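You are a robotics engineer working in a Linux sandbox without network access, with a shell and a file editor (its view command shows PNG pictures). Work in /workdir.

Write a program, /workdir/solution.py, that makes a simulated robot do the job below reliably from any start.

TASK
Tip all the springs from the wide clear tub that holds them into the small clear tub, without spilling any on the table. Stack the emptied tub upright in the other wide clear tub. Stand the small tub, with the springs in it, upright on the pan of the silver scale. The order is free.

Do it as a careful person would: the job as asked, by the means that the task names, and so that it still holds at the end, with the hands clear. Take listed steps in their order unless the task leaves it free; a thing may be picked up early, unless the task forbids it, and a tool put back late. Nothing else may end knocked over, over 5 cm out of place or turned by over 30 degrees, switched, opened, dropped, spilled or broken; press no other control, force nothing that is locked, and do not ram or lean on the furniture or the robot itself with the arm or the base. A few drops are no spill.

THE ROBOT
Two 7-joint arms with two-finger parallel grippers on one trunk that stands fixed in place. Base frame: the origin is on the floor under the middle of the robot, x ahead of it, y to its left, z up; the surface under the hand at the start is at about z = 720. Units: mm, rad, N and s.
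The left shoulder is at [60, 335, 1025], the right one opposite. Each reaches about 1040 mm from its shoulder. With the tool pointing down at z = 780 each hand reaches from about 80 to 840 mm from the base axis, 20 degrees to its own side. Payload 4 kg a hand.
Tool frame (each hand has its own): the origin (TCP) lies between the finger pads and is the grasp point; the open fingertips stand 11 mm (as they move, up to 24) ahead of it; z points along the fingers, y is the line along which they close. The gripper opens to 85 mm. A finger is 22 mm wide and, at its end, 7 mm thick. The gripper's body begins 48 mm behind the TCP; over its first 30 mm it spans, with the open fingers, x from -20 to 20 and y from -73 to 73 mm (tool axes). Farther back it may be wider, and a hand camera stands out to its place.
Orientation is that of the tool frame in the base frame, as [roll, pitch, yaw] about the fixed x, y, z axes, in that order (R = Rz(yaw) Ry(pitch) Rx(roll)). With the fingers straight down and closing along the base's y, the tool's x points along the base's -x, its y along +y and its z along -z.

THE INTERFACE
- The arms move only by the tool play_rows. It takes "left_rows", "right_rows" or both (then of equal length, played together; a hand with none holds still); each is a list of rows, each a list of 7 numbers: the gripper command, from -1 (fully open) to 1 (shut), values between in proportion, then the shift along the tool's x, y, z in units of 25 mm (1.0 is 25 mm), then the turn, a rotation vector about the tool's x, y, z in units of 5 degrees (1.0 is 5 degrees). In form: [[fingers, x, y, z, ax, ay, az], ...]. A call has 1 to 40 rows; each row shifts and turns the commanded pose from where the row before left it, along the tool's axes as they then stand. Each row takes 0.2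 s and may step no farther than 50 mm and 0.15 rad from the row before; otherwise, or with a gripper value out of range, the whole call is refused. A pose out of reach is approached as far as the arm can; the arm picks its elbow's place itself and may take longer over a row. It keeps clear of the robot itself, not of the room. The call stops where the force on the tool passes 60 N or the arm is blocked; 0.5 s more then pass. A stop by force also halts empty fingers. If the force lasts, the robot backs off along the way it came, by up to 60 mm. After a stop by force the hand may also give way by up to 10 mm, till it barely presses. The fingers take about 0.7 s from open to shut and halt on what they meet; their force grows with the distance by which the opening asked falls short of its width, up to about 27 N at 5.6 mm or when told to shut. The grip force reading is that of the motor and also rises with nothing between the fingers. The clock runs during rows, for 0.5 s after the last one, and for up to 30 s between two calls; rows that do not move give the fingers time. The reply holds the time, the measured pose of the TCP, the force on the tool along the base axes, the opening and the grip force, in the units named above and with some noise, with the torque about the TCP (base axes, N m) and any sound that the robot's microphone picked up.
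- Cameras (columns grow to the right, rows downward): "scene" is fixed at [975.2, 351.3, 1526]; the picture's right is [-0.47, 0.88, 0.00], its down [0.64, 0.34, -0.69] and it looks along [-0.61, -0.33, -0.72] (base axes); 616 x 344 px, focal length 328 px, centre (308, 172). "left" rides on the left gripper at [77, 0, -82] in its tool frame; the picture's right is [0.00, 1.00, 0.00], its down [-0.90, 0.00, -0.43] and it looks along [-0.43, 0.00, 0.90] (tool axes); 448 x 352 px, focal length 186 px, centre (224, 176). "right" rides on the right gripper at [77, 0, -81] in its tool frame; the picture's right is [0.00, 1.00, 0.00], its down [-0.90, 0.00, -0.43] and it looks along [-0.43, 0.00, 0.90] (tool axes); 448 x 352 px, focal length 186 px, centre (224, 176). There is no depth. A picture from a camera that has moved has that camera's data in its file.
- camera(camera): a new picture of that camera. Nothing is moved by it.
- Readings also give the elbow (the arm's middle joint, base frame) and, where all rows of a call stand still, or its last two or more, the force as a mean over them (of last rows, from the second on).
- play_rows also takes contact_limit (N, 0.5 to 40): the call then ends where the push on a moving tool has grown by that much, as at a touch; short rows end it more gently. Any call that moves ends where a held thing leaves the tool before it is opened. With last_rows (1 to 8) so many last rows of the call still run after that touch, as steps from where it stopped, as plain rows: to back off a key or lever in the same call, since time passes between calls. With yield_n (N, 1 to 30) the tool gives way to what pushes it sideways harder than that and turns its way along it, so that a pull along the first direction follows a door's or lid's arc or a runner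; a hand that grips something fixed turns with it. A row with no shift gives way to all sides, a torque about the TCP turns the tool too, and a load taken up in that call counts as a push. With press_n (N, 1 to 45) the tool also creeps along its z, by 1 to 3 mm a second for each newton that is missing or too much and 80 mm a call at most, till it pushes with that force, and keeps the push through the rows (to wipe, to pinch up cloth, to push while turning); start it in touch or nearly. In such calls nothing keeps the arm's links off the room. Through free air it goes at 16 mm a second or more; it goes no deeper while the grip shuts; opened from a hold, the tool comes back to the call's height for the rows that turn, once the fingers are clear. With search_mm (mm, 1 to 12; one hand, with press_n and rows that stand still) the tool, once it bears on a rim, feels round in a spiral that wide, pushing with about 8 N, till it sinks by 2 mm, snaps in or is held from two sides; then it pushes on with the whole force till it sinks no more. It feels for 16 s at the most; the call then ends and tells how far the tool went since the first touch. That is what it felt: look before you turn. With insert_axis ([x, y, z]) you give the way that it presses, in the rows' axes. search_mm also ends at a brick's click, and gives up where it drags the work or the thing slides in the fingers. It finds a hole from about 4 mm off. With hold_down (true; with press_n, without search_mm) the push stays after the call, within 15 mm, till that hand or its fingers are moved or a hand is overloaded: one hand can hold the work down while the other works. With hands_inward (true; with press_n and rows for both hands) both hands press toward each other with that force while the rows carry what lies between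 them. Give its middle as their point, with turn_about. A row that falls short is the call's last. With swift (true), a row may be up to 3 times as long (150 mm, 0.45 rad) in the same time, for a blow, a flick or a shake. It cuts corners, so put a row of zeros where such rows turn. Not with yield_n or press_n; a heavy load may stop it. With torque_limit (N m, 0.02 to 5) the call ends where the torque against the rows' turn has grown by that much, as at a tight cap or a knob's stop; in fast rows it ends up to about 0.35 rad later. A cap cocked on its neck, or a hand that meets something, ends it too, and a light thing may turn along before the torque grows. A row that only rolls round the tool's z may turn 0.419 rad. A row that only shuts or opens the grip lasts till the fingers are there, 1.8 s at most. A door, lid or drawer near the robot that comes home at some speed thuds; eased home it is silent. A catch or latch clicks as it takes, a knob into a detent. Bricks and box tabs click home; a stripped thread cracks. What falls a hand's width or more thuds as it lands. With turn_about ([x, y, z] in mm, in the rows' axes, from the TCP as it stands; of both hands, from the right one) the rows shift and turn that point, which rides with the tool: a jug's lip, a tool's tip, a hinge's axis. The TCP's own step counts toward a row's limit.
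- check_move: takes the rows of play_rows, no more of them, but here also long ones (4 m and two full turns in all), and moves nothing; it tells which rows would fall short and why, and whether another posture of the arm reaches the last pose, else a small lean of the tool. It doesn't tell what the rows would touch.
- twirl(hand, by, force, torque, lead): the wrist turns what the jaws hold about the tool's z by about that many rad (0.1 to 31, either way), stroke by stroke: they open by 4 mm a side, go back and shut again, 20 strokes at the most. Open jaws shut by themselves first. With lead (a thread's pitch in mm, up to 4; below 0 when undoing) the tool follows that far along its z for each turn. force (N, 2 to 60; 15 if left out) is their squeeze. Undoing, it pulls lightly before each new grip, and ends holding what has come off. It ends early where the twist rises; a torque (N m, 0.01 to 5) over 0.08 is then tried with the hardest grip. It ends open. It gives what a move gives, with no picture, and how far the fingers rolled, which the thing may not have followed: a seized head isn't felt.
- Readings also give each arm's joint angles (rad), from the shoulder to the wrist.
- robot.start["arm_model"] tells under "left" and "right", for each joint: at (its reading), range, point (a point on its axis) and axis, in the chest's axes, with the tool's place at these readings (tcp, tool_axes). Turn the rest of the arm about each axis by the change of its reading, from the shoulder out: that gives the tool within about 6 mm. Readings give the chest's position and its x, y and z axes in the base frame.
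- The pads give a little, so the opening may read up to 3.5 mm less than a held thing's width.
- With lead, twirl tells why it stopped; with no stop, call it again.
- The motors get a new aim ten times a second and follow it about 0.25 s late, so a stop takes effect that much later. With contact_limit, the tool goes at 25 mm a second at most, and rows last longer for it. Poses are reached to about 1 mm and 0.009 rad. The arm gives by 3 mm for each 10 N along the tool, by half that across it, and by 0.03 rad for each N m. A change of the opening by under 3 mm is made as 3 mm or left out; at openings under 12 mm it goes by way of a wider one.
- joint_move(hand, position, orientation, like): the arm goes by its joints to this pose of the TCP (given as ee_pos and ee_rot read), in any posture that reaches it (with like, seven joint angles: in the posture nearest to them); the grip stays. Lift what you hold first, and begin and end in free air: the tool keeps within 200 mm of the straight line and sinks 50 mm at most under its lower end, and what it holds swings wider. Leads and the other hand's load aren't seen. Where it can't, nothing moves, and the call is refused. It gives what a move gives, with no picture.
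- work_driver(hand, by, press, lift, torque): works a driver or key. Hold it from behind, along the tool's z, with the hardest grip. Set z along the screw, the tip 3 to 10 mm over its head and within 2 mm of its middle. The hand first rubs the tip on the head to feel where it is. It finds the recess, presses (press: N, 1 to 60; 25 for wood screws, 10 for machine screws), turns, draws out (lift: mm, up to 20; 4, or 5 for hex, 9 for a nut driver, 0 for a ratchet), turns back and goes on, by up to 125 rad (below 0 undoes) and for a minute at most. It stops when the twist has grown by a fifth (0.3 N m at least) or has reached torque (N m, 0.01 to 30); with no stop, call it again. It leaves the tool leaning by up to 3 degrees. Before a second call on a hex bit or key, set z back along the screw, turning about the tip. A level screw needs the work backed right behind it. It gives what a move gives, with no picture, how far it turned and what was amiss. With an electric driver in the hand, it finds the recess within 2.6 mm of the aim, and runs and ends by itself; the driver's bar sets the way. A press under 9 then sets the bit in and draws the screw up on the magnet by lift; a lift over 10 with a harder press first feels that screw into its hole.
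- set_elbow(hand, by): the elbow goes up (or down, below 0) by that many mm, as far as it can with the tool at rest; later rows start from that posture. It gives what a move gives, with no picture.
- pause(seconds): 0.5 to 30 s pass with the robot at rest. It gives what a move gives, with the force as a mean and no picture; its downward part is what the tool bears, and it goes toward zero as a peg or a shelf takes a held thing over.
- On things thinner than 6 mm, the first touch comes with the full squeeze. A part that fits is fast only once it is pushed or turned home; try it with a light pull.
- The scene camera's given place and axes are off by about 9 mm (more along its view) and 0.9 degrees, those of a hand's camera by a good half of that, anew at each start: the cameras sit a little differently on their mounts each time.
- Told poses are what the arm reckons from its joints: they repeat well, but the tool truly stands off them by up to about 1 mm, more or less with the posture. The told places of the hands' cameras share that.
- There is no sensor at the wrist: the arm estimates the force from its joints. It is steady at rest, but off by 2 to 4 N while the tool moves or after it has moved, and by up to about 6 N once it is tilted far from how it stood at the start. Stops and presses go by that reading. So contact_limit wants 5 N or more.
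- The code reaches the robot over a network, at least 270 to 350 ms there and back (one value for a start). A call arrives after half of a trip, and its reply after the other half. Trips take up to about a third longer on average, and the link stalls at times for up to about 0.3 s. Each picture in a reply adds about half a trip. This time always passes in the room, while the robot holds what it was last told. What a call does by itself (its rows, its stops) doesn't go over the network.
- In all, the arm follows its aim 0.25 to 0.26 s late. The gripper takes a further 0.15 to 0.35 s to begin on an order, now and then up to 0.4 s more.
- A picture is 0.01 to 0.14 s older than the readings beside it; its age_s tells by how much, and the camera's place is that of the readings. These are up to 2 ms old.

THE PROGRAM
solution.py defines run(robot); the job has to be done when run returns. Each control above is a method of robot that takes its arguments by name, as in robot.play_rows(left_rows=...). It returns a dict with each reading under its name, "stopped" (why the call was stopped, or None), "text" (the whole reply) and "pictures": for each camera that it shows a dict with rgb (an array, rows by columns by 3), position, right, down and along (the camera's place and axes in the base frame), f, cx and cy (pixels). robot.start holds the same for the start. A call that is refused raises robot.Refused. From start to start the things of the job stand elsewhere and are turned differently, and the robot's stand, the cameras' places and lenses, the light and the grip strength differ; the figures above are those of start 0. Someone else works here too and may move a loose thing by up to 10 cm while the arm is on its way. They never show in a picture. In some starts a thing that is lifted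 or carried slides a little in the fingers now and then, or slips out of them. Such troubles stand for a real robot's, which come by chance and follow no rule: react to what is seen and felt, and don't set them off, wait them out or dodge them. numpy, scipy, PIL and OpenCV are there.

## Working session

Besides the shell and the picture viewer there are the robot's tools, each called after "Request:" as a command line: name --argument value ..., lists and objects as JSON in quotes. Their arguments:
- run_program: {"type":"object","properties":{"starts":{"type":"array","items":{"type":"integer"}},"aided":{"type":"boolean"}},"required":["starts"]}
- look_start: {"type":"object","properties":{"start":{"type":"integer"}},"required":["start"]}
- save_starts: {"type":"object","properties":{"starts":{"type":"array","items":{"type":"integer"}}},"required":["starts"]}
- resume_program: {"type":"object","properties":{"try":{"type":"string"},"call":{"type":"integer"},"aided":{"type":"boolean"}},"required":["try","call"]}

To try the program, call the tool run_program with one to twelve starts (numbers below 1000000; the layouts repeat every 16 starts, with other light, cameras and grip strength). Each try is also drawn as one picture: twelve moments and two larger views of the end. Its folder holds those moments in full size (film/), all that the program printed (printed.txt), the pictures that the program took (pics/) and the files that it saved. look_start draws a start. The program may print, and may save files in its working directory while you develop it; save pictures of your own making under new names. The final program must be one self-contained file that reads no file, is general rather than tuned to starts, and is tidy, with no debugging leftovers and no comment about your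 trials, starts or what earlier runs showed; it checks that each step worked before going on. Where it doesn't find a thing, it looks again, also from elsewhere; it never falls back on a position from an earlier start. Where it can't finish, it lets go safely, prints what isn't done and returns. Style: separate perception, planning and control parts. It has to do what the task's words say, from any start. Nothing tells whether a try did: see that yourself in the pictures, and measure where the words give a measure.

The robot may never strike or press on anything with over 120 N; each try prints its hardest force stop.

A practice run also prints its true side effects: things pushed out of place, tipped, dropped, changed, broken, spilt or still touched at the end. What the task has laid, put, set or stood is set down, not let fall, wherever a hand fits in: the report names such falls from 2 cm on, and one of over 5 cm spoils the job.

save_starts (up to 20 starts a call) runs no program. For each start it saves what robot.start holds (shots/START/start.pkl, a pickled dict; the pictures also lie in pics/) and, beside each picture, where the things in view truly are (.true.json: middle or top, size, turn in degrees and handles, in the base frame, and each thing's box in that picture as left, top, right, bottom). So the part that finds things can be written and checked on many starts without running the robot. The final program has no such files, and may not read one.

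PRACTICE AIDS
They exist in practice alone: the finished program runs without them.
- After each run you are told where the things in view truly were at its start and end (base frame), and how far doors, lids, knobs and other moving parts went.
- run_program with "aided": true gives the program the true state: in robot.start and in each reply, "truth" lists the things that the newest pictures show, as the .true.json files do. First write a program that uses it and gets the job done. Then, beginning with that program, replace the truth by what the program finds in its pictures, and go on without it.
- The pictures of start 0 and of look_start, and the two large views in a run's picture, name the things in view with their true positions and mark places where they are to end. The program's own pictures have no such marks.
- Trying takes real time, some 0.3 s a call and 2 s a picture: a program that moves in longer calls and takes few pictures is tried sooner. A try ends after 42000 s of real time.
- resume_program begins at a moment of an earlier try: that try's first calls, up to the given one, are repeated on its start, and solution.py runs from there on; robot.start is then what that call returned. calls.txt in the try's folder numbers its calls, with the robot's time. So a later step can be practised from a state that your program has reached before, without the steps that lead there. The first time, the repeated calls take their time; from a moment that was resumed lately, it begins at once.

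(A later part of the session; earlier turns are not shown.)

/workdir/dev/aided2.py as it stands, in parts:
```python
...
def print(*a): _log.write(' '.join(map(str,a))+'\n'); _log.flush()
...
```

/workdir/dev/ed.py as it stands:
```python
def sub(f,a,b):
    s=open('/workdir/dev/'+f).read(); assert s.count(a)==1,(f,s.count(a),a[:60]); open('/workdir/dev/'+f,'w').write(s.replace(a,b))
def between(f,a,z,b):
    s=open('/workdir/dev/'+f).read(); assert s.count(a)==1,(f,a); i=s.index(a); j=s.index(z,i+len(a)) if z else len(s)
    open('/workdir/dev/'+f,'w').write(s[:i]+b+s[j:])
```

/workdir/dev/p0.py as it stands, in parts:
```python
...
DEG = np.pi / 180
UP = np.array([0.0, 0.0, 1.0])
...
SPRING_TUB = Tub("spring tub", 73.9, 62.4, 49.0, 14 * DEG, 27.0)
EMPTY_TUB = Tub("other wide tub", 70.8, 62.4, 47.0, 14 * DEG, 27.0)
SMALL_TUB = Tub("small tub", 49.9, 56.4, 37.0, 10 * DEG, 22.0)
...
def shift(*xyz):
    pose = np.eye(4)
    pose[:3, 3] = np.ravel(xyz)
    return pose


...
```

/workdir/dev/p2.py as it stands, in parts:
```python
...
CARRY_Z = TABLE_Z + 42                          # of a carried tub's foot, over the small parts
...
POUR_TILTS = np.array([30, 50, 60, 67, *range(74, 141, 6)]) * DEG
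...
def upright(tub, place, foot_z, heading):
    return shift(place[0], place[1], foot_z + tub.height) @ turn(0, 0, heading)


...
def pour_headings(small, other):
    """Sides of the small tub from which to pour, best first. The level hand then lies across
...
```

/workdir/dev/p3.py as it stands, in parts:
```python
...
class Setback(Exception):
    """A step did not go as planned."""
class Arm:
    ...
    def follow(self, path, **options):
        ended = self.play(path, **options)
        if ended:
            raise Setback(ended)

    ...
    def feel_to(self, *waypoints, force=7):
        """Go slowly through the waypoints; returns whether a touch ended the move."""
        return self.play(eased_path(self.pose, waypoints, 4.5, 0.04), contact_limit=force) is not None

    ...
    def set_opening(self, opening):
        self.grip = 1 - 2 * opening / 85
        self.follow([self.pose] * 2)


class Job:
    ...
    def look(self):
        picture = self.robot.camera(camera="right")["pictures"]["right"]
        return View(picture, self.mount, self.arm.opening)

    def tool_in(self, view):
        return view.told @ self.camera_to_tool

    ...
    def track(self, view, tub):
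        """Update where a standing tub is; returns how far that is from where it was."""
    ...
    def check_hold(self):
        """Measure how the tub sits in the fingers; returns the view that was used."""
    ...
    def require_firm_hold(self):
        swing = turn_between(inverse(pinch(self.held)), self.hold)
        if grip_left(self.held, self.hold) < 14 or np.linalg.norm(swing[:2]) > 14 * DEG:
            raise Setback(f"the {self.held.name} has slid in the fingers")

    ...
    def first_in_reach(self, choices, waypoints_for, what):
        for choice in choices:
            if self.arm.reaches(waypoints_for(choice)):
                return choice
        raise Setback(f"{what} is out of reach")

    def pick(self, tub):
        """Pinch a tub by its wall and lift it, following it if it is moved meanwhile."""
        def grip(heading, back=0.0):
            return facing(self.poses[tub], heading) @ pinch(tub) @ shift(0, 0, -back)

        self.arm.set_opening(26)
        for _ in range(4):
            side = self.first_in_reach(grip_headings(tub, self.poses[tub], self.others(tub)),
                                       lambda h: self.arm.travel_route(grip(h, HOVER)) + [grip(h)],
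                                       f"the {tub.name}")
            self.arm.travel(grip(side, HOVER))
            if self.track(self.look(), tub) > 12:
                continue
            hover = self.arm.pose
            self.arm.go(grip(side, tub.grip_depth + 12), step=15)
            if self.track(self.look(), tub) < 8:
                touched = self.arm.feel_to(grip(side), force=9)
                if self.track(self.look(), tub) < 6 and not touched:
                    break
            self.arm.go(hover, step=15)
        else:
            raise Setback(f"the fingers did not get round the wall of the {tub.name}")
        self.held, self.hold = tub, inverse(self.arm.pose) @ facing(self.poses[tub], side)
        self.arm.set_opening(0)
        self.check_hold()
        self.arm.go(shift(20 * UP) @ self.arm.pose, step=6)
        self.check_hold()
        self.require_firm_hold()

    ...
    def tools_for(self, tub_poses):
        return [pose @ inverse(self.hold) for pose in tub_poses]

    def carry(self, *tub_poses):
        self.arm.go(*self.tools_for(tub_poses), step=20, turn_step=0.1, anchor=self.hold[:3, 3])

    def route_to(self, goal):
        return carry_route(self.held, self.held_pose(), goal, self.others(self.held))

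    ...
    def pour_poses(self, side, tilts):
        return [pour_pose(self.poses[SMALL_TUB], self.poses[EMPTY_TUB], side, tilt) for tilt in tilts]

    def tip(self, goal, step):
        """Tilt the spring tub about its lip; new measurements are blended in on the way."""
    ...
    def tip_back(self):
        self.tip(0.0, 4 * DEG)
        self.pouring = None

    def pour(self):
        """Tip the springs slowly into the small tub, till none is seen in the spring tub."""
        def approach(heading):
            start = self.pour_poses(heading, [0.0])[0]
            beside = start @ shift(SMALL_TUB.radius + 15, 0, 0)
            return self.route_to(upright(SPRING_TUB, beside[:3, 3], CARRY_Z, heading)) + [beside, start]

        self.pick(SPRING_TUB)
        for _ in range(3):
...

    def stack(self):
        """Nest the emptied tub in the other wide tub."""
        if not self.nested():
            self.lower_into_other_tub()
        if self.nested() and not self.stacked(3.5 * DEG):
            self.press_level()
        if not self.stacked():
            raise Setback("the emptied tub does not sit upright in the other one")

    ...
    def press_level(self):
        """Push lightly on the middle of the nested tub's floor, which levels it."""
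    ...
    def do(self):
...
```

Request:
run_program --starts '[128,129,130,131,132,133,134,135]' --aided true

```text
start 128: the program ran to its end; ended at 294 s after 155 calls; force stops 0; side effects: none; picture: runs/018_start128/film.png
truly, at the start (base frame, mm): clear spring tub middle [258.0, 248.0, 751.0], turned 78.0 degrees; small packing tub middle [380.0, -88.0, 748.0], turned 180.0 degrees; empty clear tub middle [580.0, -167.0, 751.0], turned -41.0 degrees; small scale pan top [690.0, 52.0, 738.0], turned 180.0 degrees; finished cord lock middle [515.0, -300.0, 725.0], turned 25.0 degrees; finished cord lock middle [460.0, -325.0, 725.0], turned -70.0 degrees; finished cord lock middle [572.0, -335.0, 725.0], turned 70.0 degrees; finished cord lock middle [610.0, -305.0, 725.0], turned -20.0 degrees; finished cord lock middle [338.0, -235.0, 729.0], turned 108.0 degrees; finished cord lock middle [338.0, -275.0, 729.0], turned 77.0 degrees; green parts tray middle [295.0, -255.0, 737.0], turned -178.0 degrees; finished cord lock middle [295.0, -235.0, 729.0], turned 62.0 degrees; finished cord lock middle [295.0, -275.0, 729.0], turned 107.0 degrees; finished cord lock middle [251.0, -235.0, 729.0], turned -113.0 degrees; finished cord lock middle [251.0, -275.0, 729.0], turned -107.0 degrees; red parts tray middle [290.0, -390.0, 737.0], turned 177.0 degrees
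truly, at the end (base frame, mm): clear spring tub middle [579.0, -168.0, 775.0], turned 26.0 degrees; small packing tub middle [689.0, 51.0, 766.0], turned 175.0 degrees; empty clear tub middle [579.0, -168.0, 751.0], turned -41.0 degrees; small scale pan top [690.0, 52.0, 738.0], turned 180.0 degrees; small scale middle [690.0, 70.0, 729.0], turned 180.0 degrees; cord lock plunger middle [544.0, 35.0, 723.0], turned 155.0 degrees; small scale tare button middle [635.0, 156.0, 739.0], slid to -0.0 (shut 0.0, open 2.0); cord lock plunger middle [544.0, 84.0, 723.0], turned -133.0 degrees; cord lock plunger middle [498.0, 37.0, 723.0], turned -136.0 degrees; cord lock plunger middle [503.0, 75.0, 723.0], turned -8.0 degrees; cord lock plunger middle [501.0, 111.0, 723.0], turned -67.0 degrees; cord lock plunger middle [488.0, 92.0, 723.0], turned 8.0 degrees; cord lock plunger middle [453.0, 50.0, 723.0], turned 111.0 degrees; cord lock plunger middle [469.0, 110.0, 723.0], turned -127.0 degrees; cord lock barrel middle [599.0, 288.0, 735.0], turned 15.0 degrees; cord lock barrel middle [363.0, 2.0, 725.0], turned -85.0 degrees
truly, parts that move: small scale tare button slides from 0 (shut) to 2 (open) mm: -0 at the start, -0 to -0 on the way, -0 at the end; cord lock button slides from 0 (shut) to 5 (open) mm: -0 at the start, -0 to -0 on the way, -0 at the end
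WRONG before spring tub [-52.  72.]
Setback: the spring tub is no longer where it was
WRONG after spring tub [-43.   2.]
WRONG other [ 26. -14.]
WRONG before small tub [ 19. -41.]
WRONG after small tub [-31.  11.]
Setback: the scale is no longer where it was
Done.

start 129: the program ran to its end; ended at 331 s after 174 calls; force stops 0; side effects: none; picture: runs/018_start129/film.png
truly, at the start (base frame, mm): clear spring tub middle [320.0, 210.0, 751.0], turned -179.0 degrees; small packing tub middle [430.0, -88.0, 748.0], turned 180.0 degrees; empty clear tub middle [636.0, -139.0, 751.0], turned -172.0 degrees; small scale pan top [740.0, 52.0, 738.0], turned 180.0 degrees; cord lock barrel middle [451.0, 197.0, 725.0], turned 165.0 degrees; cord lock barrel middle [494.0, 239.0, 725.0], turned -124.0 degrees; finished cord lock middle [388.0, -235.0, 729.0], turned 108.0 degrees; cord lock barrel middle [513.0, 254.0, 725.0], turned -46.0 degrees; finished cord lock middle [388.0, -275.0, 729.0], turned 77.0 degrees; green parts tray middle [345.0, -255.0, 737.0], turned -178.0 degrees; finished cord lock middle [345.0, -235.0, 729.0], turned 62.0 degrees; cord lock barrel middle [552.0, 326.0, 750.0], turned 127.0 degrees; finished cord lock middle [345.0, -275.0, 729.0], turned 107.0 degrees; cord lock barrel middle [533.0, 253.0, 725.0], turned 14.0 degrees; cord lock barrel middle [524.0, 325.0, 735.0], turned 101.0 degrees; cord lock barrel middle [515.0, 293.0, 725.0], turned -26.0 degrees
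truly, at the end (base frame, mm): clear spring tub middle [639.0, -138.0, 775.0], turned 141.0 degrees; small packing tub middle [739.0, 51.0, 766.0], turned 175.0 degrees; empty clear tub middle [639.0, -138.0, 751.0], turned -174.0 degrees; small scale pan top [740.0, 52.0, 738.0], turned 180.0 degrees; small scale middle [740.0, 70.0, 729.0], turned 180.0 degrees; cord lock plunger middle [594.0, 35.0, 723.0], turned 155.0 degrees; small scale tare button middle [685.0, 156.0, 739.0], slid to -0.0 (shut 0.0, open 2.0); cord lock plunger middle [594.0, 84.0, 723.0], turned -133.0 degrees; cord lock plunger middle [548.0, 37.0, 723.0], turned -136.0 degrees; cord lock plunger middle [553.0, 75.0, 723.0], turned -8.0 degrees; cord lock plunger middle [551.0, 111.0, 723.0], turned -67.0 degrees; cord lock plunger middle [538.0, 92.0, 723.0], turned 8.0 degrees; cord lock plunger middle [503.0, 50.0, 723.0], turned 111.0 degrees; cord lock plunger middle [519.0, 110.0, 723.0], turned -127.0 degrees; cord lock barrel middle [649.0, 288.0, 735.0], turned 15.0 degrees; cord lock barrel middle [633.0, 286.0, 725.0], turned -163.0 degrees
truly, parts that move: small scale tare button slides from 0 (shut) to 2 (open) mm: -0 at the start, -0 to -0 on the way, -0 at the end; cord lock button slides from 0 (shut) to 5 (open) mm: -0 at the start, -0 to -0 on the way, -0 at the end
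WRONG before spring tub [33.  9.]
WRONG after spring tub [  9. -39.]
Setback: the small tub is no longer where it was
WRONG other [-80.  24.]
WRONG before small tub [31. -1.]
WRONG after small tub [-14.  20.]
Setback: the scale is no longer where it was
Done.

start 130: the program ran to its end; ended at 267 s after 141 calls; force stops 0; side effects: none; picture: runs/018_start130/film.png
truly, at the start (base frame, mm): clear spring tub middle [343.0, 214.0, 751.0], turned 180.0 degrees; small packing tub middle [430.0, -88.0, 748.0], turned 180.0 degrees; empty clear tub middle [627.0, -170.0, 751.0], turned -95.0 degrees; small scale pan top [740.0, 52.0, 738.0], turned 180.0 degrees; cord lock barrel middle [451.0, 197.0, 725.0], turned 165.0 degrees; cord lock barrel middle [494.0, 239.0, 725.0], turned -124.0 degrees; cord lock barrel middle [340.0, 70.0, 725.0], turned 180.0 degrees; cord lock barrel middle [513.0, 254.0, 725.0], turned -46.0 degrees; cord lock barrel middle [533.0, 253.0, 725.0], turned 14.0 degrees; cord lock barrel middle [413.0, 2.0, 725.0], turned -85.0 degrees; cord lock barrel middle [300.0, 70.0, 725.0], turned 180.0 degrees; cord lock barrel middle [339.0, 24.0, 725.0], turned 93.0 degrees; cord lock barrel middle [380.0, -6.0, 725.0], turned -5.0 degrees; cord lock barrel middle [545.0, 287.0, 731.0], turned 115.0 degrees; cord lock barrel middle [525.0, 286.0, 725.0], turned -37.0 degrees; cord lock barrel middle [515.0, 293.0, 725.0], turned -26.0 degrees
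truly, at the end (base frame, mm): clear spring tub middle [627.0, -170.0, 775.0], turned 131.0 degrees; small packing tub middle [739.0, 51.0, 766.0], turned 175.0 degrees; empty clear tub middle [627.0, -170.0, 751.0], turned -94.0 degrees; small scale pan top [740.0, 52.0, 738.0], turned 180.0 degrees; small scale middle [740.0, 70.0, 729.0], turned 180.0 degrees; cord lock plunger middle [594.0, 35.0, 723.0], turned 155.0 degrees; small scale tare button middle [685.0, 156.0, 739.0], slid to -0.0 (shut 0.0, open 2.0); cord lock plunger middle [594.0, 84.0, 723.0], turned -133.0 degrees; cord lock plunger middle [548.0, 37.0, 723.0], turned -136.0 degrees; cord lock plunger middle [553.0, 75.0, 723.0], turned -8.0 degrees; cord lock plunger middle [551.0, 111.0, 723.0], turned -67.0 degrees; cord lock plunger middle [538.0, 92.0, 723.0], turned 8.0 degrees; cord lock plunger middle [503.0, 50.0, 723.0], turned 111.0 degrees; cord lock plunger middle [519.0, 110.0, 723.0], turned -127.0 degrees; cord lock barrel middle [649.0, 288.0, 735.0], turned 15.0 degrees; cord lock barrel middle [633.0, 286.0, 725.0], turned -163.0 degrees
truly, parts that move: small scale tare button slides from 0 (shut) to 2 (open) mm: -0 at the start, -0 to -0 on the way, -0 at the end; cord lock button slides from 0 (shut) to 5 (open) mm: -0 at the start, -0 to -0 on the way, -0 at the end
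WRONG before spring tub [-22.   2.]
WRONG after spring tub [ 3. 34.]
WRONG other [-20.  -5.]
WRONG before small tub [-68.  28.]
WRONG after small tub [61.  1.]
Setback: the scale is no longer where it was
Done.

start 131: the program ran to its end; ended at 268 s after 141 calls; force stops 0; side effects: none; picture: runs/018_start131/film.png
truly, at the start (base frame, mm): clear spring tub middle [323.0, 194.0, 751.0], turned -69.0 degrees; small packing tub middle [430.0, -88.0, 748.0], turned 180.0 degrees; empty clear tub middle [612.0, -180.0, 751.0], turned -102.0 degrees; small scale pan top [740.0, 52.0, 738.0], turned 180.0 degrees; finished cord lock middle [388.0, -275.0, 729.0], turned 77.0 degrees; finished cord lock middle [510.0, -325.0, 725.0], turned -70.0 degrees; finished cord lock middle [388.0, -235.0, 729.0], turned 108.0 degrees; finished cord lock middle [565.0, -300.0, 725.0], turned 25.0 degrees; green parts tray middle [345.0, -255.0, 737.0], turned -178.0 degrees; finished cord lock middle [345.0, -275.0, 729.0], turned 107.0 degrees; finished cord lock middle [345.0, -235.0, 729.0], turned 62.0 degrees; cord lock barrel middle [451.0, 197.0, 725.0], turned 165.0 degrees; cord lock plunger middle [479.0, 186.0, 723.0], turned -40.0 degrees; cord lock barrel middle [413.0, 2.0, 725.0], turned -85.0 degrees; finished cord lock middle [301.0, -275.0, 729.0], turned -107.0 degrees; cord lock barrel middle [340.0, 70.0, 725.0], turned 180.0 degrees
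truly, at the end (base frame, mm): clear spring tub middle [614.0, -179.0, 775.0], turned -123.0 degrees; small packing tub middle [738.0, 51.0, 766.0], turned 177.0 degrees; empty clear tub middle [614.0, -179.0, 751.0], turned -101.0 degrees; small scale pan top [740.0, 52.0, 738.0], turned 180.0 degrees; small scale middle [740.0, 70.0, 729.0], turned 180.0 degrees; cord lock plunger middle [594.0, 35.0, 723.0], turned 155.0 degrees; small scale tare button middle [685.0, 156.0, 739.0], slid to -0.0 (shut 0.0, open 2.0); cord lock plunger middle [594.0, 84.0, 723.0], turned -133.0 degrees; cord lock plunger middle [548.0, 37.0, 723.0], turned -136.0 degrees; cord lock plunger middle [553.0, 75.0, 723.0], turned -8.0 degrees; cord lock plunger middle [551.0, 111.0, 723.0], turned -67.0 degrees; cord lock plunger middle [538.0, 92.0, 723.0], turned 8.0 degrees; cord lock plunger middle [503.0, 50.0, 723.0], turned 111.0 degrees; cord lock plunger middle [519.0, 110.0, 723.0], turned -127.0 degrees; cord lock barrel middle [649.0, 288.0, 735.0], turned 15.0 degrees; cord lock barrel middle [633.0, 286.0, 725.0], turned -163.0 degrees
truly, parts that move: small scale tare button slides from 0 (shut) to 2 (open) mm: -0 at the start, -0 to -0 on the way, -0 at the end; cord lock button slides from 0 (shut) to 5 (open) mm: -0 at the start, -0 to -0 on the way, -0 at the end
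WRONG before spring tub [59. 23.]
WRONG after spring tub [-54.  42.]
WRONG other [-21. -28.]
WRONG before small tub [ 37. -82.]
WRONG after small tub [-29. -49.]
Setback: the scale is no longer where it was
Done.

start 132: the program ran to its end; ended at 341 s after 174 calls; force stops 0; side effects: none; picture: runs/018_start132/film.png
truly, at the start (base frame, mm): clear spring tub middle [316.0, 236.0, 751.0], turned 68.0 degrees; small packing tub middle [430.0, -88.0, 748.0], turned 180.0 degrees; empty clear tub middle [664.0, -131.0, 751.0], turned -2.0 degrees; small scale pan top [740.0, 52.0, 738.0], turned 180.0 degrees; finished cord lock middle [388.0, -275.0, 729.0], turned 77.0 degrees; finished cord lock middle [510.0, -325.0, 725.0], turned -70.0 degrees; finished cord lock middle [388.0, -235.0, 729.0], turned 108.0 degrees; finished cord lock middle [565.0, -300.0, 725.0], turned 25.0 degrees; green parts tray middle [345.0, -255.0, 737.0], turned -178.0 degrees; finished cord lock middle [345.0, -275.0, 729.0], turned 107.0 degrees; finished cord lock middle [345.0, -235.0, 729.0], turned 62.0 degrees; finished cord lock middle [301.0, -275.0, 729.0], turned -107.0 degrees; red parts tray middle [340.0, -390.0, 737.0], turned 177.0 degrees; finished cord lock middle [301.0, -235.0, 729.0], turned -113.0 degrees; finished cord lock middle [622.0, -335.0, 725.0], turned 70.0 degrees; half-moulded barrel middle [302.0, -402.0, 729.0], turned -50.0 degrees
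truly, at the end (base frame, mm): clear spring tub middle [666.0, -131.0, 775.0], turned 20.0 degrees; small packing tub middle [738.0, 48.0, 766.0], turned 174.0 degrees; empty clear tub middle [667.0, -131.0, 751.0], turned -2.0 degrees; small scale pan top [740.0, 52.0, 738.0], turned 180.0 degrees; small scale middle [740.0, 70.0, 729.0], turned 180.0 degrees; cord lock plunger middle [594.0, 35.0, 723.0], turned 155.0 degrees; small scale tare button middle [685.0, 156.0, 739.0], slid to -0.0 (shut 0.0, open 2.0); cord lock plunger middle [594.0, 84.0, 723.0], turned -133.0 degrees; cord lock plunger middle [548.0, 37.0, 723.0], turned -136.0 degrees; cord lock plunger middle [553.0, 75.0, 723.0], turned -8.0 degrees; cord lock plunger middle [551.0, 111.0, 723.0], turned -67.0 degrees; cord lock plunger middle [538.0, 92.0, 723.0], turned 8.0 degrees; cord lock plunger middle [503.0, 50.0, 723.0], turned 111.0 degrees; cord lock plunger middle [519.0, 110.0, 723.0], turned -127.0 degrees; cord lock barrel middle [633.0, 286.0, 725.0], turned -163.0 degrees; cord lock barrel middle [413.0, 2.0, 725.0], turned -85.0 degrees
truly, parts that move: small scale tare button slides from 0 (shut) to 2 (open) mm: -0 at the start, -0 to -0 on the way, -0 at the end; cord lock button slides from 0 (shut) to 5 (open) mm: -0 at the start, -0 to -0 on the way, -0 at the end
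WRONG before spring tub [ 32. -87.]
WRONG after spring tub [ 10. -35.]
Setback: the small tub is no longer where it was
WRONG other [-68.  38.]
WRONG before small tub [ -6. -64.]
WRONG after small tub [24. -0.]
Setback: the scale is no longer where it was
Done.

start 133: the program ran to its end; ended at 387 s after 203 calls; force stops 0; side effects: none; picture: runs/018_start133/film.png
truly, at the start (base frame, mm): clear spring tub middle [310.0, 106.0, 751.0], turned -73.0 degrees; small packing tub middle [430.0, -188.0, 748.0], turned 180.0 degrees; empty clear tub middle [578.0, -298.0, 751.0], turned 175.0 degrees; small scale pan top [740.0, -48.0, 738.0], turned 180.0 degrees; finished cord lock middle [388.0, -335.0, 729.0], turned 108.0 degrees; finished cord lock middle [345.0, -335.0, 729.0], turned 62.0 degrees; green parts tray middle [345.0, -355.0, 737.0], turned -178.0 degrees; finished cord lock middle [301.0, -335.0, 729.0], turned -113.0 degrees; finished cord lock middle [388.0, -375.0, 729.0], turned 77.0 degrees; finished cord lock middle [345.0, -375.0, 729.0], turned 107.0 degrees; finished cord lock middle [301.0, -375.0, 729.0], turned -107.0 degrees; cord lock barrel middle [451.0, 97.0, 725.0], turned 165.0 degrees; cord lock barrel middle [413.0, -98.0, 725.0], turned -85.0 degrees; cord lock barrel middle [494.0, 139.0, 725.0], turned -124.0 degrees; cord lock barrel middle [340.0, -30.0, 725.0], turned 180.0 degrees
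truly, at the end (base frame, mm): clear spring tub middle [581.0, -298.0, 776.0], turned 154.0 degrees; small packing tub middle [738.0, -47.0, 766.0], turned -179.0 degrees; empty clear tub middle [579.0, -298.0, 751.0], turned 174.0 degrees; small scale pan top [740.0, -48.0, 738.0], turned 180.0 degrees; small scale middle [740.0, -30.0, 729.0], turned 180.0 degrees; small scale tare button middle [685.0, 56.0, 739.0], slid to -0.0 (shut 0.0, open 2.0); cord lock plunger middle [594.0, -65.0, 723.0], turned 155.0 degrees; cord lock plunger middle [594.0, -16.0, 723.0], turned -133.0 degrees; cord lock plunger middle [554.0, -24.0, 723.0], turned -7.0 degrees; cord lock plunger middle [548.0, -63.0, 723.0], turned -136.0 degrees; cord lock plunger middle [551.0, 11.0, 723.0], turned -67.0 degrees; cord lock plunger middle [538.0, -8.0, 723.0], turned 8.0 degrees; cord lock plunger middle [529.0, -29.0, 724.0], turned -109.0 degrees; cord lock plunger middle [519.0, 10.0, 723.0], turned -127.0 degrees; cord lock barrel middle [649.0, 188.0, 735.0], turned 15.0 degrees; cord lock barrel middle [640.0, 205.0, 735.0], turned 144.0 degrees
truly, parts that move: small scale tare button slides from 0 (shut) to 2 (open) mm: -0 at the start, -0 to -0 on the way, -0 at the end; cord lock button slides from 0 (shut) to 5 (open) mm: -0 at the start, -0 to -0 on the way, -0 at the end
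WRONG before spring tub [-39. -53.]
WRONG after spring tub [-56.  75.]
Setback: the small tub is no longer where it was
Setback: stopped in row 23 (right hand): the held thing left the tool; the commanded pose is now the measured one
WRONG other [ 16. -72.]
WRONG before small tub [21. 35.]
WRONG after small tub [-38.  47.]
Setback: the scale is no longer where it was
Done.

start 134: the program ran to its end; ended at 284 s after 141 calls; force stops 0; side effects: none; picture: runs/018_start134/film.png
truly, at the start (base frame, mm): clear spring tub middle [361.0, 208.0, 751.0], turned 122.0 degrees; small packing tub middle [480.0, -138.0, 748.0], turned 180.0 degrees; empty clear tub middle [736.0, -204.0, 751.0], turned 162.0 degrees; small scale pan top [790.0, 2.0, 738.0], turned 180.0 degrees; cord lock barrel middle [501.0, 147.0, 725.0], turned 165.0 degrees; cord lock barrel middle [390.0, 20.0, 725.0], turned 180.0 degrees; cord lock barrel middle [350.0, 20.0, 725.0], turned 180.0 degrees; cord lock barrel middle [389.0, -26.0, 725.0], turned 93.0 degrees; cord lock barrel middle [463.0, -48.0, 725.0], turned -85.0 degrees; cord lock barrel middle [544.0, 189.0, 725.0], turned -124.0 degrees; cord lock barrel middle [430.0, -56.0, 725.0], turned -5.0 degrees; cord lock barrel middle [397.0, -61.0, 725.0], turned -145.0 degrees; cord lock barrel middle [563.0, 204.0, 725.0], turned -46.0 degrees; finished cord lock middle [395.0, -285.0, 729.0], turned 62.0 degrees; finished cord lock middle [351.0, -285.0, 729.0], turned -113.0 degrees; green parts tray middle [395.0, -305.0, 737.0], turned -178.0 degrees
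truly, at the end (base frame, mm): clear spring tub middle [738.0, -204.0, 775.0], turned 70.0 degrees; small packing tub middle [782.0, 1.0, 766.0], turned 179.0 degrees; empty clear tub middle [738.0, -204.0, 751.0], turned 160.0 degrees; small scale pan top [790.0, 2.0, 738.0], turned 180.0 degrees; small scale middle [790.0, 20.0, 729.0], turned 180.0 degrees; cord lock plunger middle [644.0, -15.0, 723.0], turned 155.0 degrees; small scale tare button middle [735.0, 106.0, 739.0], slid to -0.0 (shut 0.0, open 2.0); cord lock plunger middle [644.0, 34.0, 723.0], turned -133.0 degrees; cord lock plunger middle [598.0, -13.0, 723.0], turned -136.0 degrees; cord lock plunger middle [603.0, 25.0, 723.0], turned -8.0 degrees; cord lock plunger middle [601.0, 61.0, 723.0], turned -67.0 degrees; cord lock plunger middle [588.0, 42.0, 723.0], turned 8.0 degrees; cord lock plunger middle [553.0, 0.0, 723.0], turned 111.0 degrees; cord lock plunger middle [569.0, 60.0, 723.0], turned -127.0 degrees; cord lock barrel middle [463.0, -48.0, 725.0], turned -85.0 degrees; cord lock barrel middle [583.0, 203.0, 725.0], turned 14.0 degrees
truly, parts that move: small scale tare button slides from 0 (shut) to 2 (open) mm: -0 at the start, -0 to -0 on the way, -0 at the end; cord lock button slides from 0 (shut) to 5 (open) mm: -0 at the start, -0 to -0 on the way, -0 at the end
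WRONG before spring tub [56. -5.]
WRONG after spring tub [-83. -17.]
WRONG other [-12. -72.]
WRONG before small tub [ 71. -47.]
WRONG after small tub [13. 36.]
Setback: the scale is no longer where it was
Done.

start 135: the program ran to its end; ended at 346 s after 174 calls; force stops 0; side effects: none; picture: runs/018_start135/film.png
truly, at the start (base frame, mm): clear spring tub middle [299.0, 191.0, 751.0], turned 4.0 degrees; small packing tub middle [430.0, -138.0, 748.0], turned 180.0 degrees; empty clear tub middle [566.0, -133.0, 751.0], turned -2.0 degrees; small scale pan top [740.0, 2.0, 738.0], turned 180.0 degrees; cord lock barrel middle [451.0, 147.0, 725.0], turned 165.0 degrees; cord lock barrel middle [494.0, 189.0, 725.0], turned -124.0 degrees; cord lock barrel middle [513.0, 204.0, 725.0], turned -46.0 degrees; cord lock barrel middle [533.0, 203.0, 725.0], turned 14.0 degrees; cord lock barrel middle [340.0, 20.0, 725.0], turned 180.0 degrees; cord lock barrel middle [413.0, -48.0, 725.0], turned -85.0 degrees; cord lock barrel middle [545.0, 237.0, 731.0], turned 115.0 degrees; cord lock barrel middle [525.0, 236.0, 725.0], turned -37.0 degrees; cord lock barrel middle [515.0, 243.0, 725.0], turned -26.0 degrees; cord lock barrel middle [552.0, 276.0, 750.0], turned 127.0 degrees; cord lock barrel middle [380.0, -56.0, 725.0], turned -5.0 degrees; cord lock barrel middle [339.0, -26.0, 725.0], turned 93.0 degrees
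truly, at the end (base frame, mm): clear spring tub middle [566.0, -133.0, 776.0], turned 1.0 degrees; small packing tub middle [736.0, 0.0, 766.0], turned 179.0 degrees; empty clear tub middle [566.0, -133.0, 751.0], turned -3.0 degrees; small scale pan top [740.0, 2.0, 738.0], turned 180.0 degrees; small scale middle [740.0, 20.0, 729.0], turned 180.0 degrees; cord lock plunger middle [594.0, -15.0, 723.0], turned 155.0 degrees; small scale tare button middle [685.0, 106.0, 739.0], slid to -0.0 (shut 0.0, open 2.0); cord lock plunger middle [594.0, 34.0, 723.0], turned -133.0 degrees; cord lock plunger middle [548.0, -13.0, 723.0], turned -136.0 degrees; cord lock plunger middle [553.0, 25.0, 723.0], turned -8.0 degrees; cord lock plunger middle [551.0, 61.0, 723.0], turned -67.0 degrees; cord lock plunger middle [538.0, 42.0, 723.0], turned 8.0 degrees; cord lock plunger middle [503.0, 0.0, 723.0], turned 111.0 degrees; cord lock plunger middle [519.0, 60.0, 723.0], turned -127.0 degrees; cord lock barrel middle [649.0, 238.0, 735.0], turned 15.0 degrees; cord lock barrel middle [633.0, 236.0, 725.0], turned -163.0 degrees
truly, parts that move: small scale tare button slides from 0 (shut) to 2 (open) mm: -0 at the start, -0 to -0 on the way, -0 at the end; cord lock button slides from 0 (shut) to 5 (open) mm: -0 at the start, -0 to -0 on the way, -0 at the end
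WRONG before spring tub [27. 72.]
WRONG after spring tub [ 15. -44.]
Setback: the small tub is no longer where it was
WRONG other [ 32. -50.]
WRONG before small tub [-19.  54.]
WRONG after small tub [-80.  24.]
Setback: the scale is no longer where it was
Done.
```

```bash
cd /workdir/dev && python3 - <<'EOF'
from ed import *
between('p3.py','    def pour(self):','    def stack(self):','''    def bring_beside_small_tub(self):
        """Carry the spring tub next to the small tub; returns the side from which to pour."""
        def approach(heading):
            beside = self.pour_poses(heading, [0.0])[0] @ shift(SMALL_TUB.radius + 15, 0, 0)
            return self.route_to(upright(SPRING_TUB, beside[:3, 3], CARRY_Z, heading)) + [beside]

        def whole_pour(heading):
            return self.tools_for(approach(heading) + self.pour_poses(heading, [0.0, *POUR_TILTS[::2]]))

        for _ in range(3):
            sides = pour_headings(self.poses[SMALL_TUB], self.poses[EMPTY_TUB])
            side = self.first_in_reach(sides, whole_pour, "the small tub")
            self.carry(*approach(side))
            if self.track(self.check_hold(), SMALL_TUB) < 15:
                return side
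        raise Setback("the small tub does not stay in its place")

    def shake_out(self, views):
        """Shake the tipped tub while springs are seen in it; returns whether it is empty."""
        def empty():
            poses = [self.tool_in(view) @ self.hold for view in views]
            return not springs_left(views, SPRING_TUB, poses)

        for _ in range(3):
            if empty():
                return True
            self.arm.follow([shift(8 * UP) @ self.arm.pose, self.arm.pose] * 5)
            views[-1] = self.check_hold()
        return empty()

    def pour(self):
        """Tip the springs slowly into the small tub, watching both tubs on the way."""
        self.pick(SPRING_TUB)
        side = self.bring_beside_small_tub()
        self.require_firm_hold()
        self.carry(*self.pour_poses(side, [0.0]))
        self.pouring, self.pour_begun = (side, 0.0), True
        views = []
        for tilt in POUR_TILTS:
            self.require_firm_hold()
            self.tip(tilt, (2.0 if tilt <= 50 * DEG else 0.5) * DEG)
            views.append(self.check_hold())
            if self.track(views[-1], SMALL_TUB) > 15:
                raise Setback("the small tub has moved")
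        self.poured = True
        self.emptied = self.shake_out(views[-3:])
        self.tip_back()

''')
sub('p3.py','''        self.arm.set_opening(0)
        self.arm.feel_to(floor)
''','''        self.arm.set_opening(0)
        if self.track(self.look(), SPRING_TUB) > 12:
            raise Setback("the stacked tubs have moved")
        self.arm.feel_to(floor)
''')
EOF
cat > e7.py <<'EOF'


def experiment(job):
    global springs_left
    real, n = springs_left, [0]
    def fake(*a):
        n[0] += 1; r = real(*a); print('LEFT', r)
        return n[0] <= 2 or r
    springs_left = fake
    stack = job.stack
    def stack2(): stack(); job.press_level()
    job.stack = stack2
    job.do()
EOF
./build.sh rec.py e7.py; awk 'length>105{print FILENAME": "FNR": "length}' p0.py p1.py p2.py p3.py; python3 -m pyflakes --version; python3 -m pycodestyle --version
```

```text
p1.py: 247: 107
p2.py: 78: 106
p2.py: 99: 109
p2.py: 158: 106
python3.13: No module named pyflakes
python3.13: No module named pycodestyle
```

Request:
run_program --starts '[136,137,138]' --aided true

```text
start 136: the program ran to its end; ended at 215 s after 103 calls; force stops 0; side effects: none; picture: runs/019_start136/film.png
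truly, at the start (base frame, mm): clear spring tub middle [375.0, 130.0, 751.0], turned -81.0 degrees; small packing tub middle [480.0, -188.0, 748.0], turned 180.0 degrees; empty clear tub middle [663.0, -225.0, 751.0], turned 88.0 degrees; small scale pan top [790.0, -48.0, 738.0], turned 180.0 degrees; finished cord lock middle [395.0, -335.0, 729.0], turned 62.0 degrees; finished cord lock middle [351.0, -335.0, 729.0], turned -113.0 degrees; green parts tray middle [395.0, -355.0, 737.0], turned -178.0 degrees; finished cord lock middle [438.0, -335.0, 729.0], turned 108.0 degrees; cord lock barrel middle [390.0, -30.0, 725.0], turned 180.0 degrees; cord lock barrel middle [350.0, -30.0, 725.0], turned 180.0 degrees; finished cord lock middle [351.0, -375.0, 729.0], turned -107.0 degrees; finished cord lock middle [395.0, -375.0, 729.0], turned 107.0 degrees; finished cord lock middle [438.0, -375.0, 729.0], turned 77.0 degrees; cord lock barrel middle [501.0, 97.0, 725.0], turned 165.0 degrees; cord lock barrel middle [389.0, -76.0, 725.0], turned 93.0 degrees
truly, at the end (base frame, mm): clear spring tub middle [667.0, -223.0, 775.0], turned -137.0 degrees; small packing tub middle [786.0, -50.0, 766.0], turned 179.0 degrees; empty clear tub middle [667.0, -223.0, 751.0], turned 88.0 degrees; small scale pan top [790.0, -48.0, 738.0], turned 180.0 degrees; small scale middle [790.0, -30.0, 729.0], turned 180.0 degrees; small scale tare button middle [735.0, 56.0, 739.0], slid to -0.0 (shut 0.0, open 2.0); cord lock plunger middle [644.0, -65.0, 723.0], turned 155.0 degrees; cord lock plunger middle [644.0, -16.0, 723.0], turned -133.0 degrees; cord lock plunger middle [603.0, -25.0, 723.0], turned -8.0 degrees; cord lock plunger middle [598.0, -63.0, 723.0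], turned -136.0 degrees; cord lock plunger middle [601.0, 11.0, 723.0], turned -67.0 degrees; cord lock plunger middle [588.0, -8.0, 723.0], turned 8.0 degrees; cord lock plunger middle [553.0, -50.0, 723.0], turned 111.0 degrees; cord lock plunger middle [569.0, 10.0, 723.0], turned -127.0 degrees; cord lock barrel middle [583.0, 153.0, 725.0], turned 14.0 degrees; cord lock barrel middle [463.0, -98.0, 725.0], turned -85.0 degrees
truly, parts that move: small scale tare button slides from 0 (shut) to 2 (open) mm: -0 at the start, -0 to -0 on the way, -0 at the end; cord lock button slides from 0 (shut) to 5 (open) mm: -0 at the start, -0 to -0 on the way, -0 at the end
LEFT False
LEFT False
LEFT False
Done.

start 137: the program ran to its end; ended at 220 s after 103 calls; force stops 0; side effects: none; picture: runs/019_start137/film.png
truly, at the start (base frame, mm): clear spring tub middle [321.0, 83.0, 751.0], turned -79.0 degrees; small packing tub middle [430.0, -188.0, 748.0], turned 180.0 degrees; empty clear tub middle [636.0, -248.0, 751.0], turned 164.0 degrees; small scale pan top [740.0, -48.0, 738.0], turned 180.0 degrees; finished cord lock middle [388.0, -335.0, 729.0], turned 108.0 degrees; finished cord lock middle [388.0, -375.0, 729.0], turned 77.0 degrees; finished cord lock middle [345.0, -335.0, 729.0], turned 62.0 degrees; green parts tray middle [345.0, -355.0, 737.0], turned -178.0 degrees; finished cord lock middle [345.0, -375.0, 729.0], turned 107.0 degrees; finished cord lock middle [510.0, -425.0, 725.0], turned -70.0 degrees; finished cord lock middle [301.0, -335.0, 729.0], turned -113.0 degrees; finished cord lock middle [565.0, -400.0, 725.0], turned 25.0 degrees; finished cord lock middle [301.0, -375.0, 729.0], turned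 -107.0 degrees; red parts tray middle [340.0, -490.0, 737.0], turned 177.0 degrees; cord lock barrel middle [413.0, -98.0, 725.0], turned -85.0 degrees; finished cord lock middle [622.0, -435.0, 725.0], turned 70.0 degrees
truly, at the end (base frame, mm): clear spring tub middle [640.0, -249.0, 775.0], turned -127.0 degrees; small packing tub middle [738.0, -50.0, 766.0], turned -178.0 degrees; empty clear tub middle [640.0, -249.0, 751.0], turned 165.0 degrees; small scale pan top [740.0, -48.0, 738.0], turned 180.0 degrees; small scale middle [740.0, -30.0, 729.0], turned 180.0 degrees; small scale tare button middle [685.0, 56.0, 739.0], slid to -0.0 (shut 0.0, open 2.0); cord lock plunger middle [594.0, -65.0, 723.0], turned 155.0 degrees; cord lock plunger middle [594.0, -16.0, 723.0], turned -133.0 degrees; cord lock plunger middle [553.0, -25.0, 723.0], turned -8.0 degrees; cord lock plunger middle [548.0, -63.0, 723.0], turned -136.0 degrees; cord lock plunger middle [551.0, 11.0, 723.0], turned -67.0 degrees; cord lock plunger middle [538.0, -8.0, 723.0], turned 8.0 degrees; cord lock plunger middle [503.0, -50.0, 723.0], turned 111.0 degrees; cord lock plunger middle [519.0, 10.0, 723.0], turned -127.0 degrees; cord lock barrel middle [649.0, 188.0, 735.0], turned 15.0 degrees; cord lock barrel middle [633.0, 186.0, 725.0], turned -163.0 degrees
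truly, parts that move: small scale tare button slides from 0 (shut) to 2 (open) mm: -0 at the start, -0 to -0 on the way, -0 at the end; cord lock button slides from 0 (shut) to 5 (open) mm: -0 at the start, -0 to -0 on the way, -0 at the end
LEFT False
LEFT False
LEFT False
Done.

start 138: the program ran to its end; ended at 207 s after 103 calls; force stops 0; side effects: none; picture: runs/019_start138/film.png
truly, at the start (base frame, mm): clear spring tub middle [272.0, 189.0, 751.0], turned 4.0 degrees; small packing tub middle [380.0, -137.0, 748.0], turned -180.0 degrees; empty clear tub middle [577.0, -224.0, 751.0], turned -67.0 degrees; small scale pan top [690.0, 2.0, 738.0], turned 180.0 degrees; cord lock barrel middle [401.0, 147.0, 725.0], turned 165.0 degrees; cord lock barrel middle [444.0, 189.0, 725.0], turned -123.0 degrees; cord lock barrel middle [463.0, 204.0, 725.0], turned -46.0 degrees; cord lock barrel middle [483.0, 203.0, 725.0], turned 14.0 degrees; cord lock barrel middle [502.0, 276.0, 750.0], turned 127.0 degrees; cord lock barrel middle [495.0, 237.0, 731.0], turned 115.0 degrees; cord lock barrel middle [521.0, 279.0, 752.0], turned -160.0 degrees; cord lock barrel middle [475.0, 236.0, 725.0], turned -37.0 degrees; cord lock barrel middle [514.0, 254.0, 737.0], turned -25.0 degrees; cord lock barrel middle [465.0, 244.0, 725.0], turned -26.0 degrees; cord lock barrel middle [474.0, 275.0, 735.0], turned 101.0 degrees; cord lock barrel middle [500.0, 269.0, 735.0], turned 124.0 degrees
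truly, at the end (base frame, mm): clear spring tub middle [577.0, -223.0, 777.0], turned -50.0 degrees; small packing tub middle [689.0, 3.0, 766.0], turned 178.0 degrees; empty clear tub middle [577.0, -223.0, 751.0], turned -66.0 degrees; small scale pan top [690.0, 2.0, 738.0], turned 180.0 degrees; small scale middle [690.0, 20.0, 729.0], turned 180.0 degrees; small scale tare button middle [635.0, 106.0, 739.0], slid to -0.0 (shut 0.0, open 2.0); cord lock plunger middle [544.0, -15.0, 723.0], turned 155.0 degrees; cord lock plunger middle [544.0, 34.0, 723.0], turned -132.0 degrees; cord lock plunger middle [498.0, -13.0, 723.0], turned -136.0 degrees; cord lock plunger middle [503.0, 26.0, 723.0], turned -8.0 degrees; cord lock plunger middle [501.0, 61.0, 723.0], turned -67.0 degrees; cord lock plunger middle [488.0, 42.0, 723.0], turned 8.0 degrees; cord lock plunger middle [453.0, 0.0, 723.0], turned 111.0 degrees; cord lock plunger middle [469.0, 60.0, 723.0], turned -127.0 degrees; cord lock barrel middle [599.0, 238.0, 735.0], turned 15.0 degrees; cord lock barrel middle [583.0, 236.0, 725.0], turned -163.0 degrees
truly, parts that move: small scale tare button slides from 0 (shut) to 2 (open) mm: -0 at the start, -0 to -0 on the way, -0 at the end; cord lock button slides from 0 (shut) to 5 (open) mm: -0 at the start, -0 to -0 on the way, -0 at the end
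LEFT False
LEFT False
LEFT False
Done.
```

```bash
cd /workdir/dev && awk 'length>100{print FILENAME":"FNR": "$0}' p0.py p1.py p2.py p3.py; python3 - <<'EOF'
import ast,re
s=''.join(open(f'p{i}.py').read() for i in range(4)); t=ast.parse(s)
names=[n.name for n in ast.walk(t) if isinstance(n,(ast.FunctionDef,ast.ClassDef))]+[x.id for n in t.body if isinstance(n,ast.Assign) for x in n.targets]
print('unused:',[n for n in names if len(re.findall(r'\b'+n+r'\b',s))<2])
EOF
```

```text
p1.py:26:         paleness, green, blue = (cv2.blur(c, (7, 7)) for c in (self.paleness, self.green, self.blue))
p1.py:153:         slopes = np.column_stack([(misses(x + step) - miss) * 100 for step in np.diag(spread / 100)])
p1.py:155:         x -= spread * np.linalg.solve(weighted @ slopes + np.eye(len(x)), weighted @ miss + x / spread)
p1.py:247:         return 3 * unmoved + seen.merit + sum(s.merit for _, s in found if distance(s.pose, seen.pose) < 8)
p1.py:324:         for slide, roll, pitch in product((0, -7, -14, 7), (0, -7, 7, -14, 14), (0, -5, 5, -10, 10)):
p1.py:326:             other = fit_rim([view], tub, expected @ pivot @ moved @ inverse(pivot), HELD, (10, 6, 3, 2))
p2.py:78:     return [[grip, *map(float, (inverse(a) @ b)[:3, 3] / 25), *map(float, turn_between(a, b) / (5 * DEG))]
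p2.py:86:                           (tub.radius - 3, -10), (tub.foot_radius + 2, -tub.height), (-99, -tub.height)])
p2.py:97:         gaps = [gap_to_tub(other, at, finger) for other, at in others if level_distance(pose, at) > 30]
p2.py:99:         return abs(heading - home) / DEG + sum(3 * max(0, 43 - gap) for gap in gaps) + 8 * max(0, slant - 20)
p2.py:158:         route.insert(1, upright(tub, via, foot_z, first + (last - first) * legs(via)[0] / sum(legs(via))))
p3.py:33:             if distance(self.pose, part[-1]) > tolerance or angle_between(self.pose, part[-1]) > 3 * DEG:
p3.py:47:         return self.play(eased_path(self.pose, waypoints, 4.5, 0.04), contact_limit=force) is not None
p3.py:52:         return [shift((TRAVEL_Z - p[2, 3]) * UP) @ p for p in ends if p[2, 3] < TRAVEL_Z - 15] + [goal]
p3.py:261:         side = self.first_in_reach(grip_headings(tub, upright(tub, place, foot_z, 0), self.others(tub)),
p3.py:262:                                    lambda h: self.tools_for(route(h) + [upright(tub, place, foot_z, h)]),
p3.py:312:         return [pour_pose(self.poses[SMALL_TUB], self.poses[EMPTY_TUB], side, tilt) for tilt in tilts]
p3.py:338:             return self.tools_for(approach(heading) + self.pour_poses(heading, [0.0, *POUR_TILTS[::2]]))
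p3.py:392:             self.bring_over(self.poses[EMPTY_TUB][:3, 3], TABLE_Z + NEST_RISE, 58, "the other wide tub")
unused: ['run', 'rays']
```

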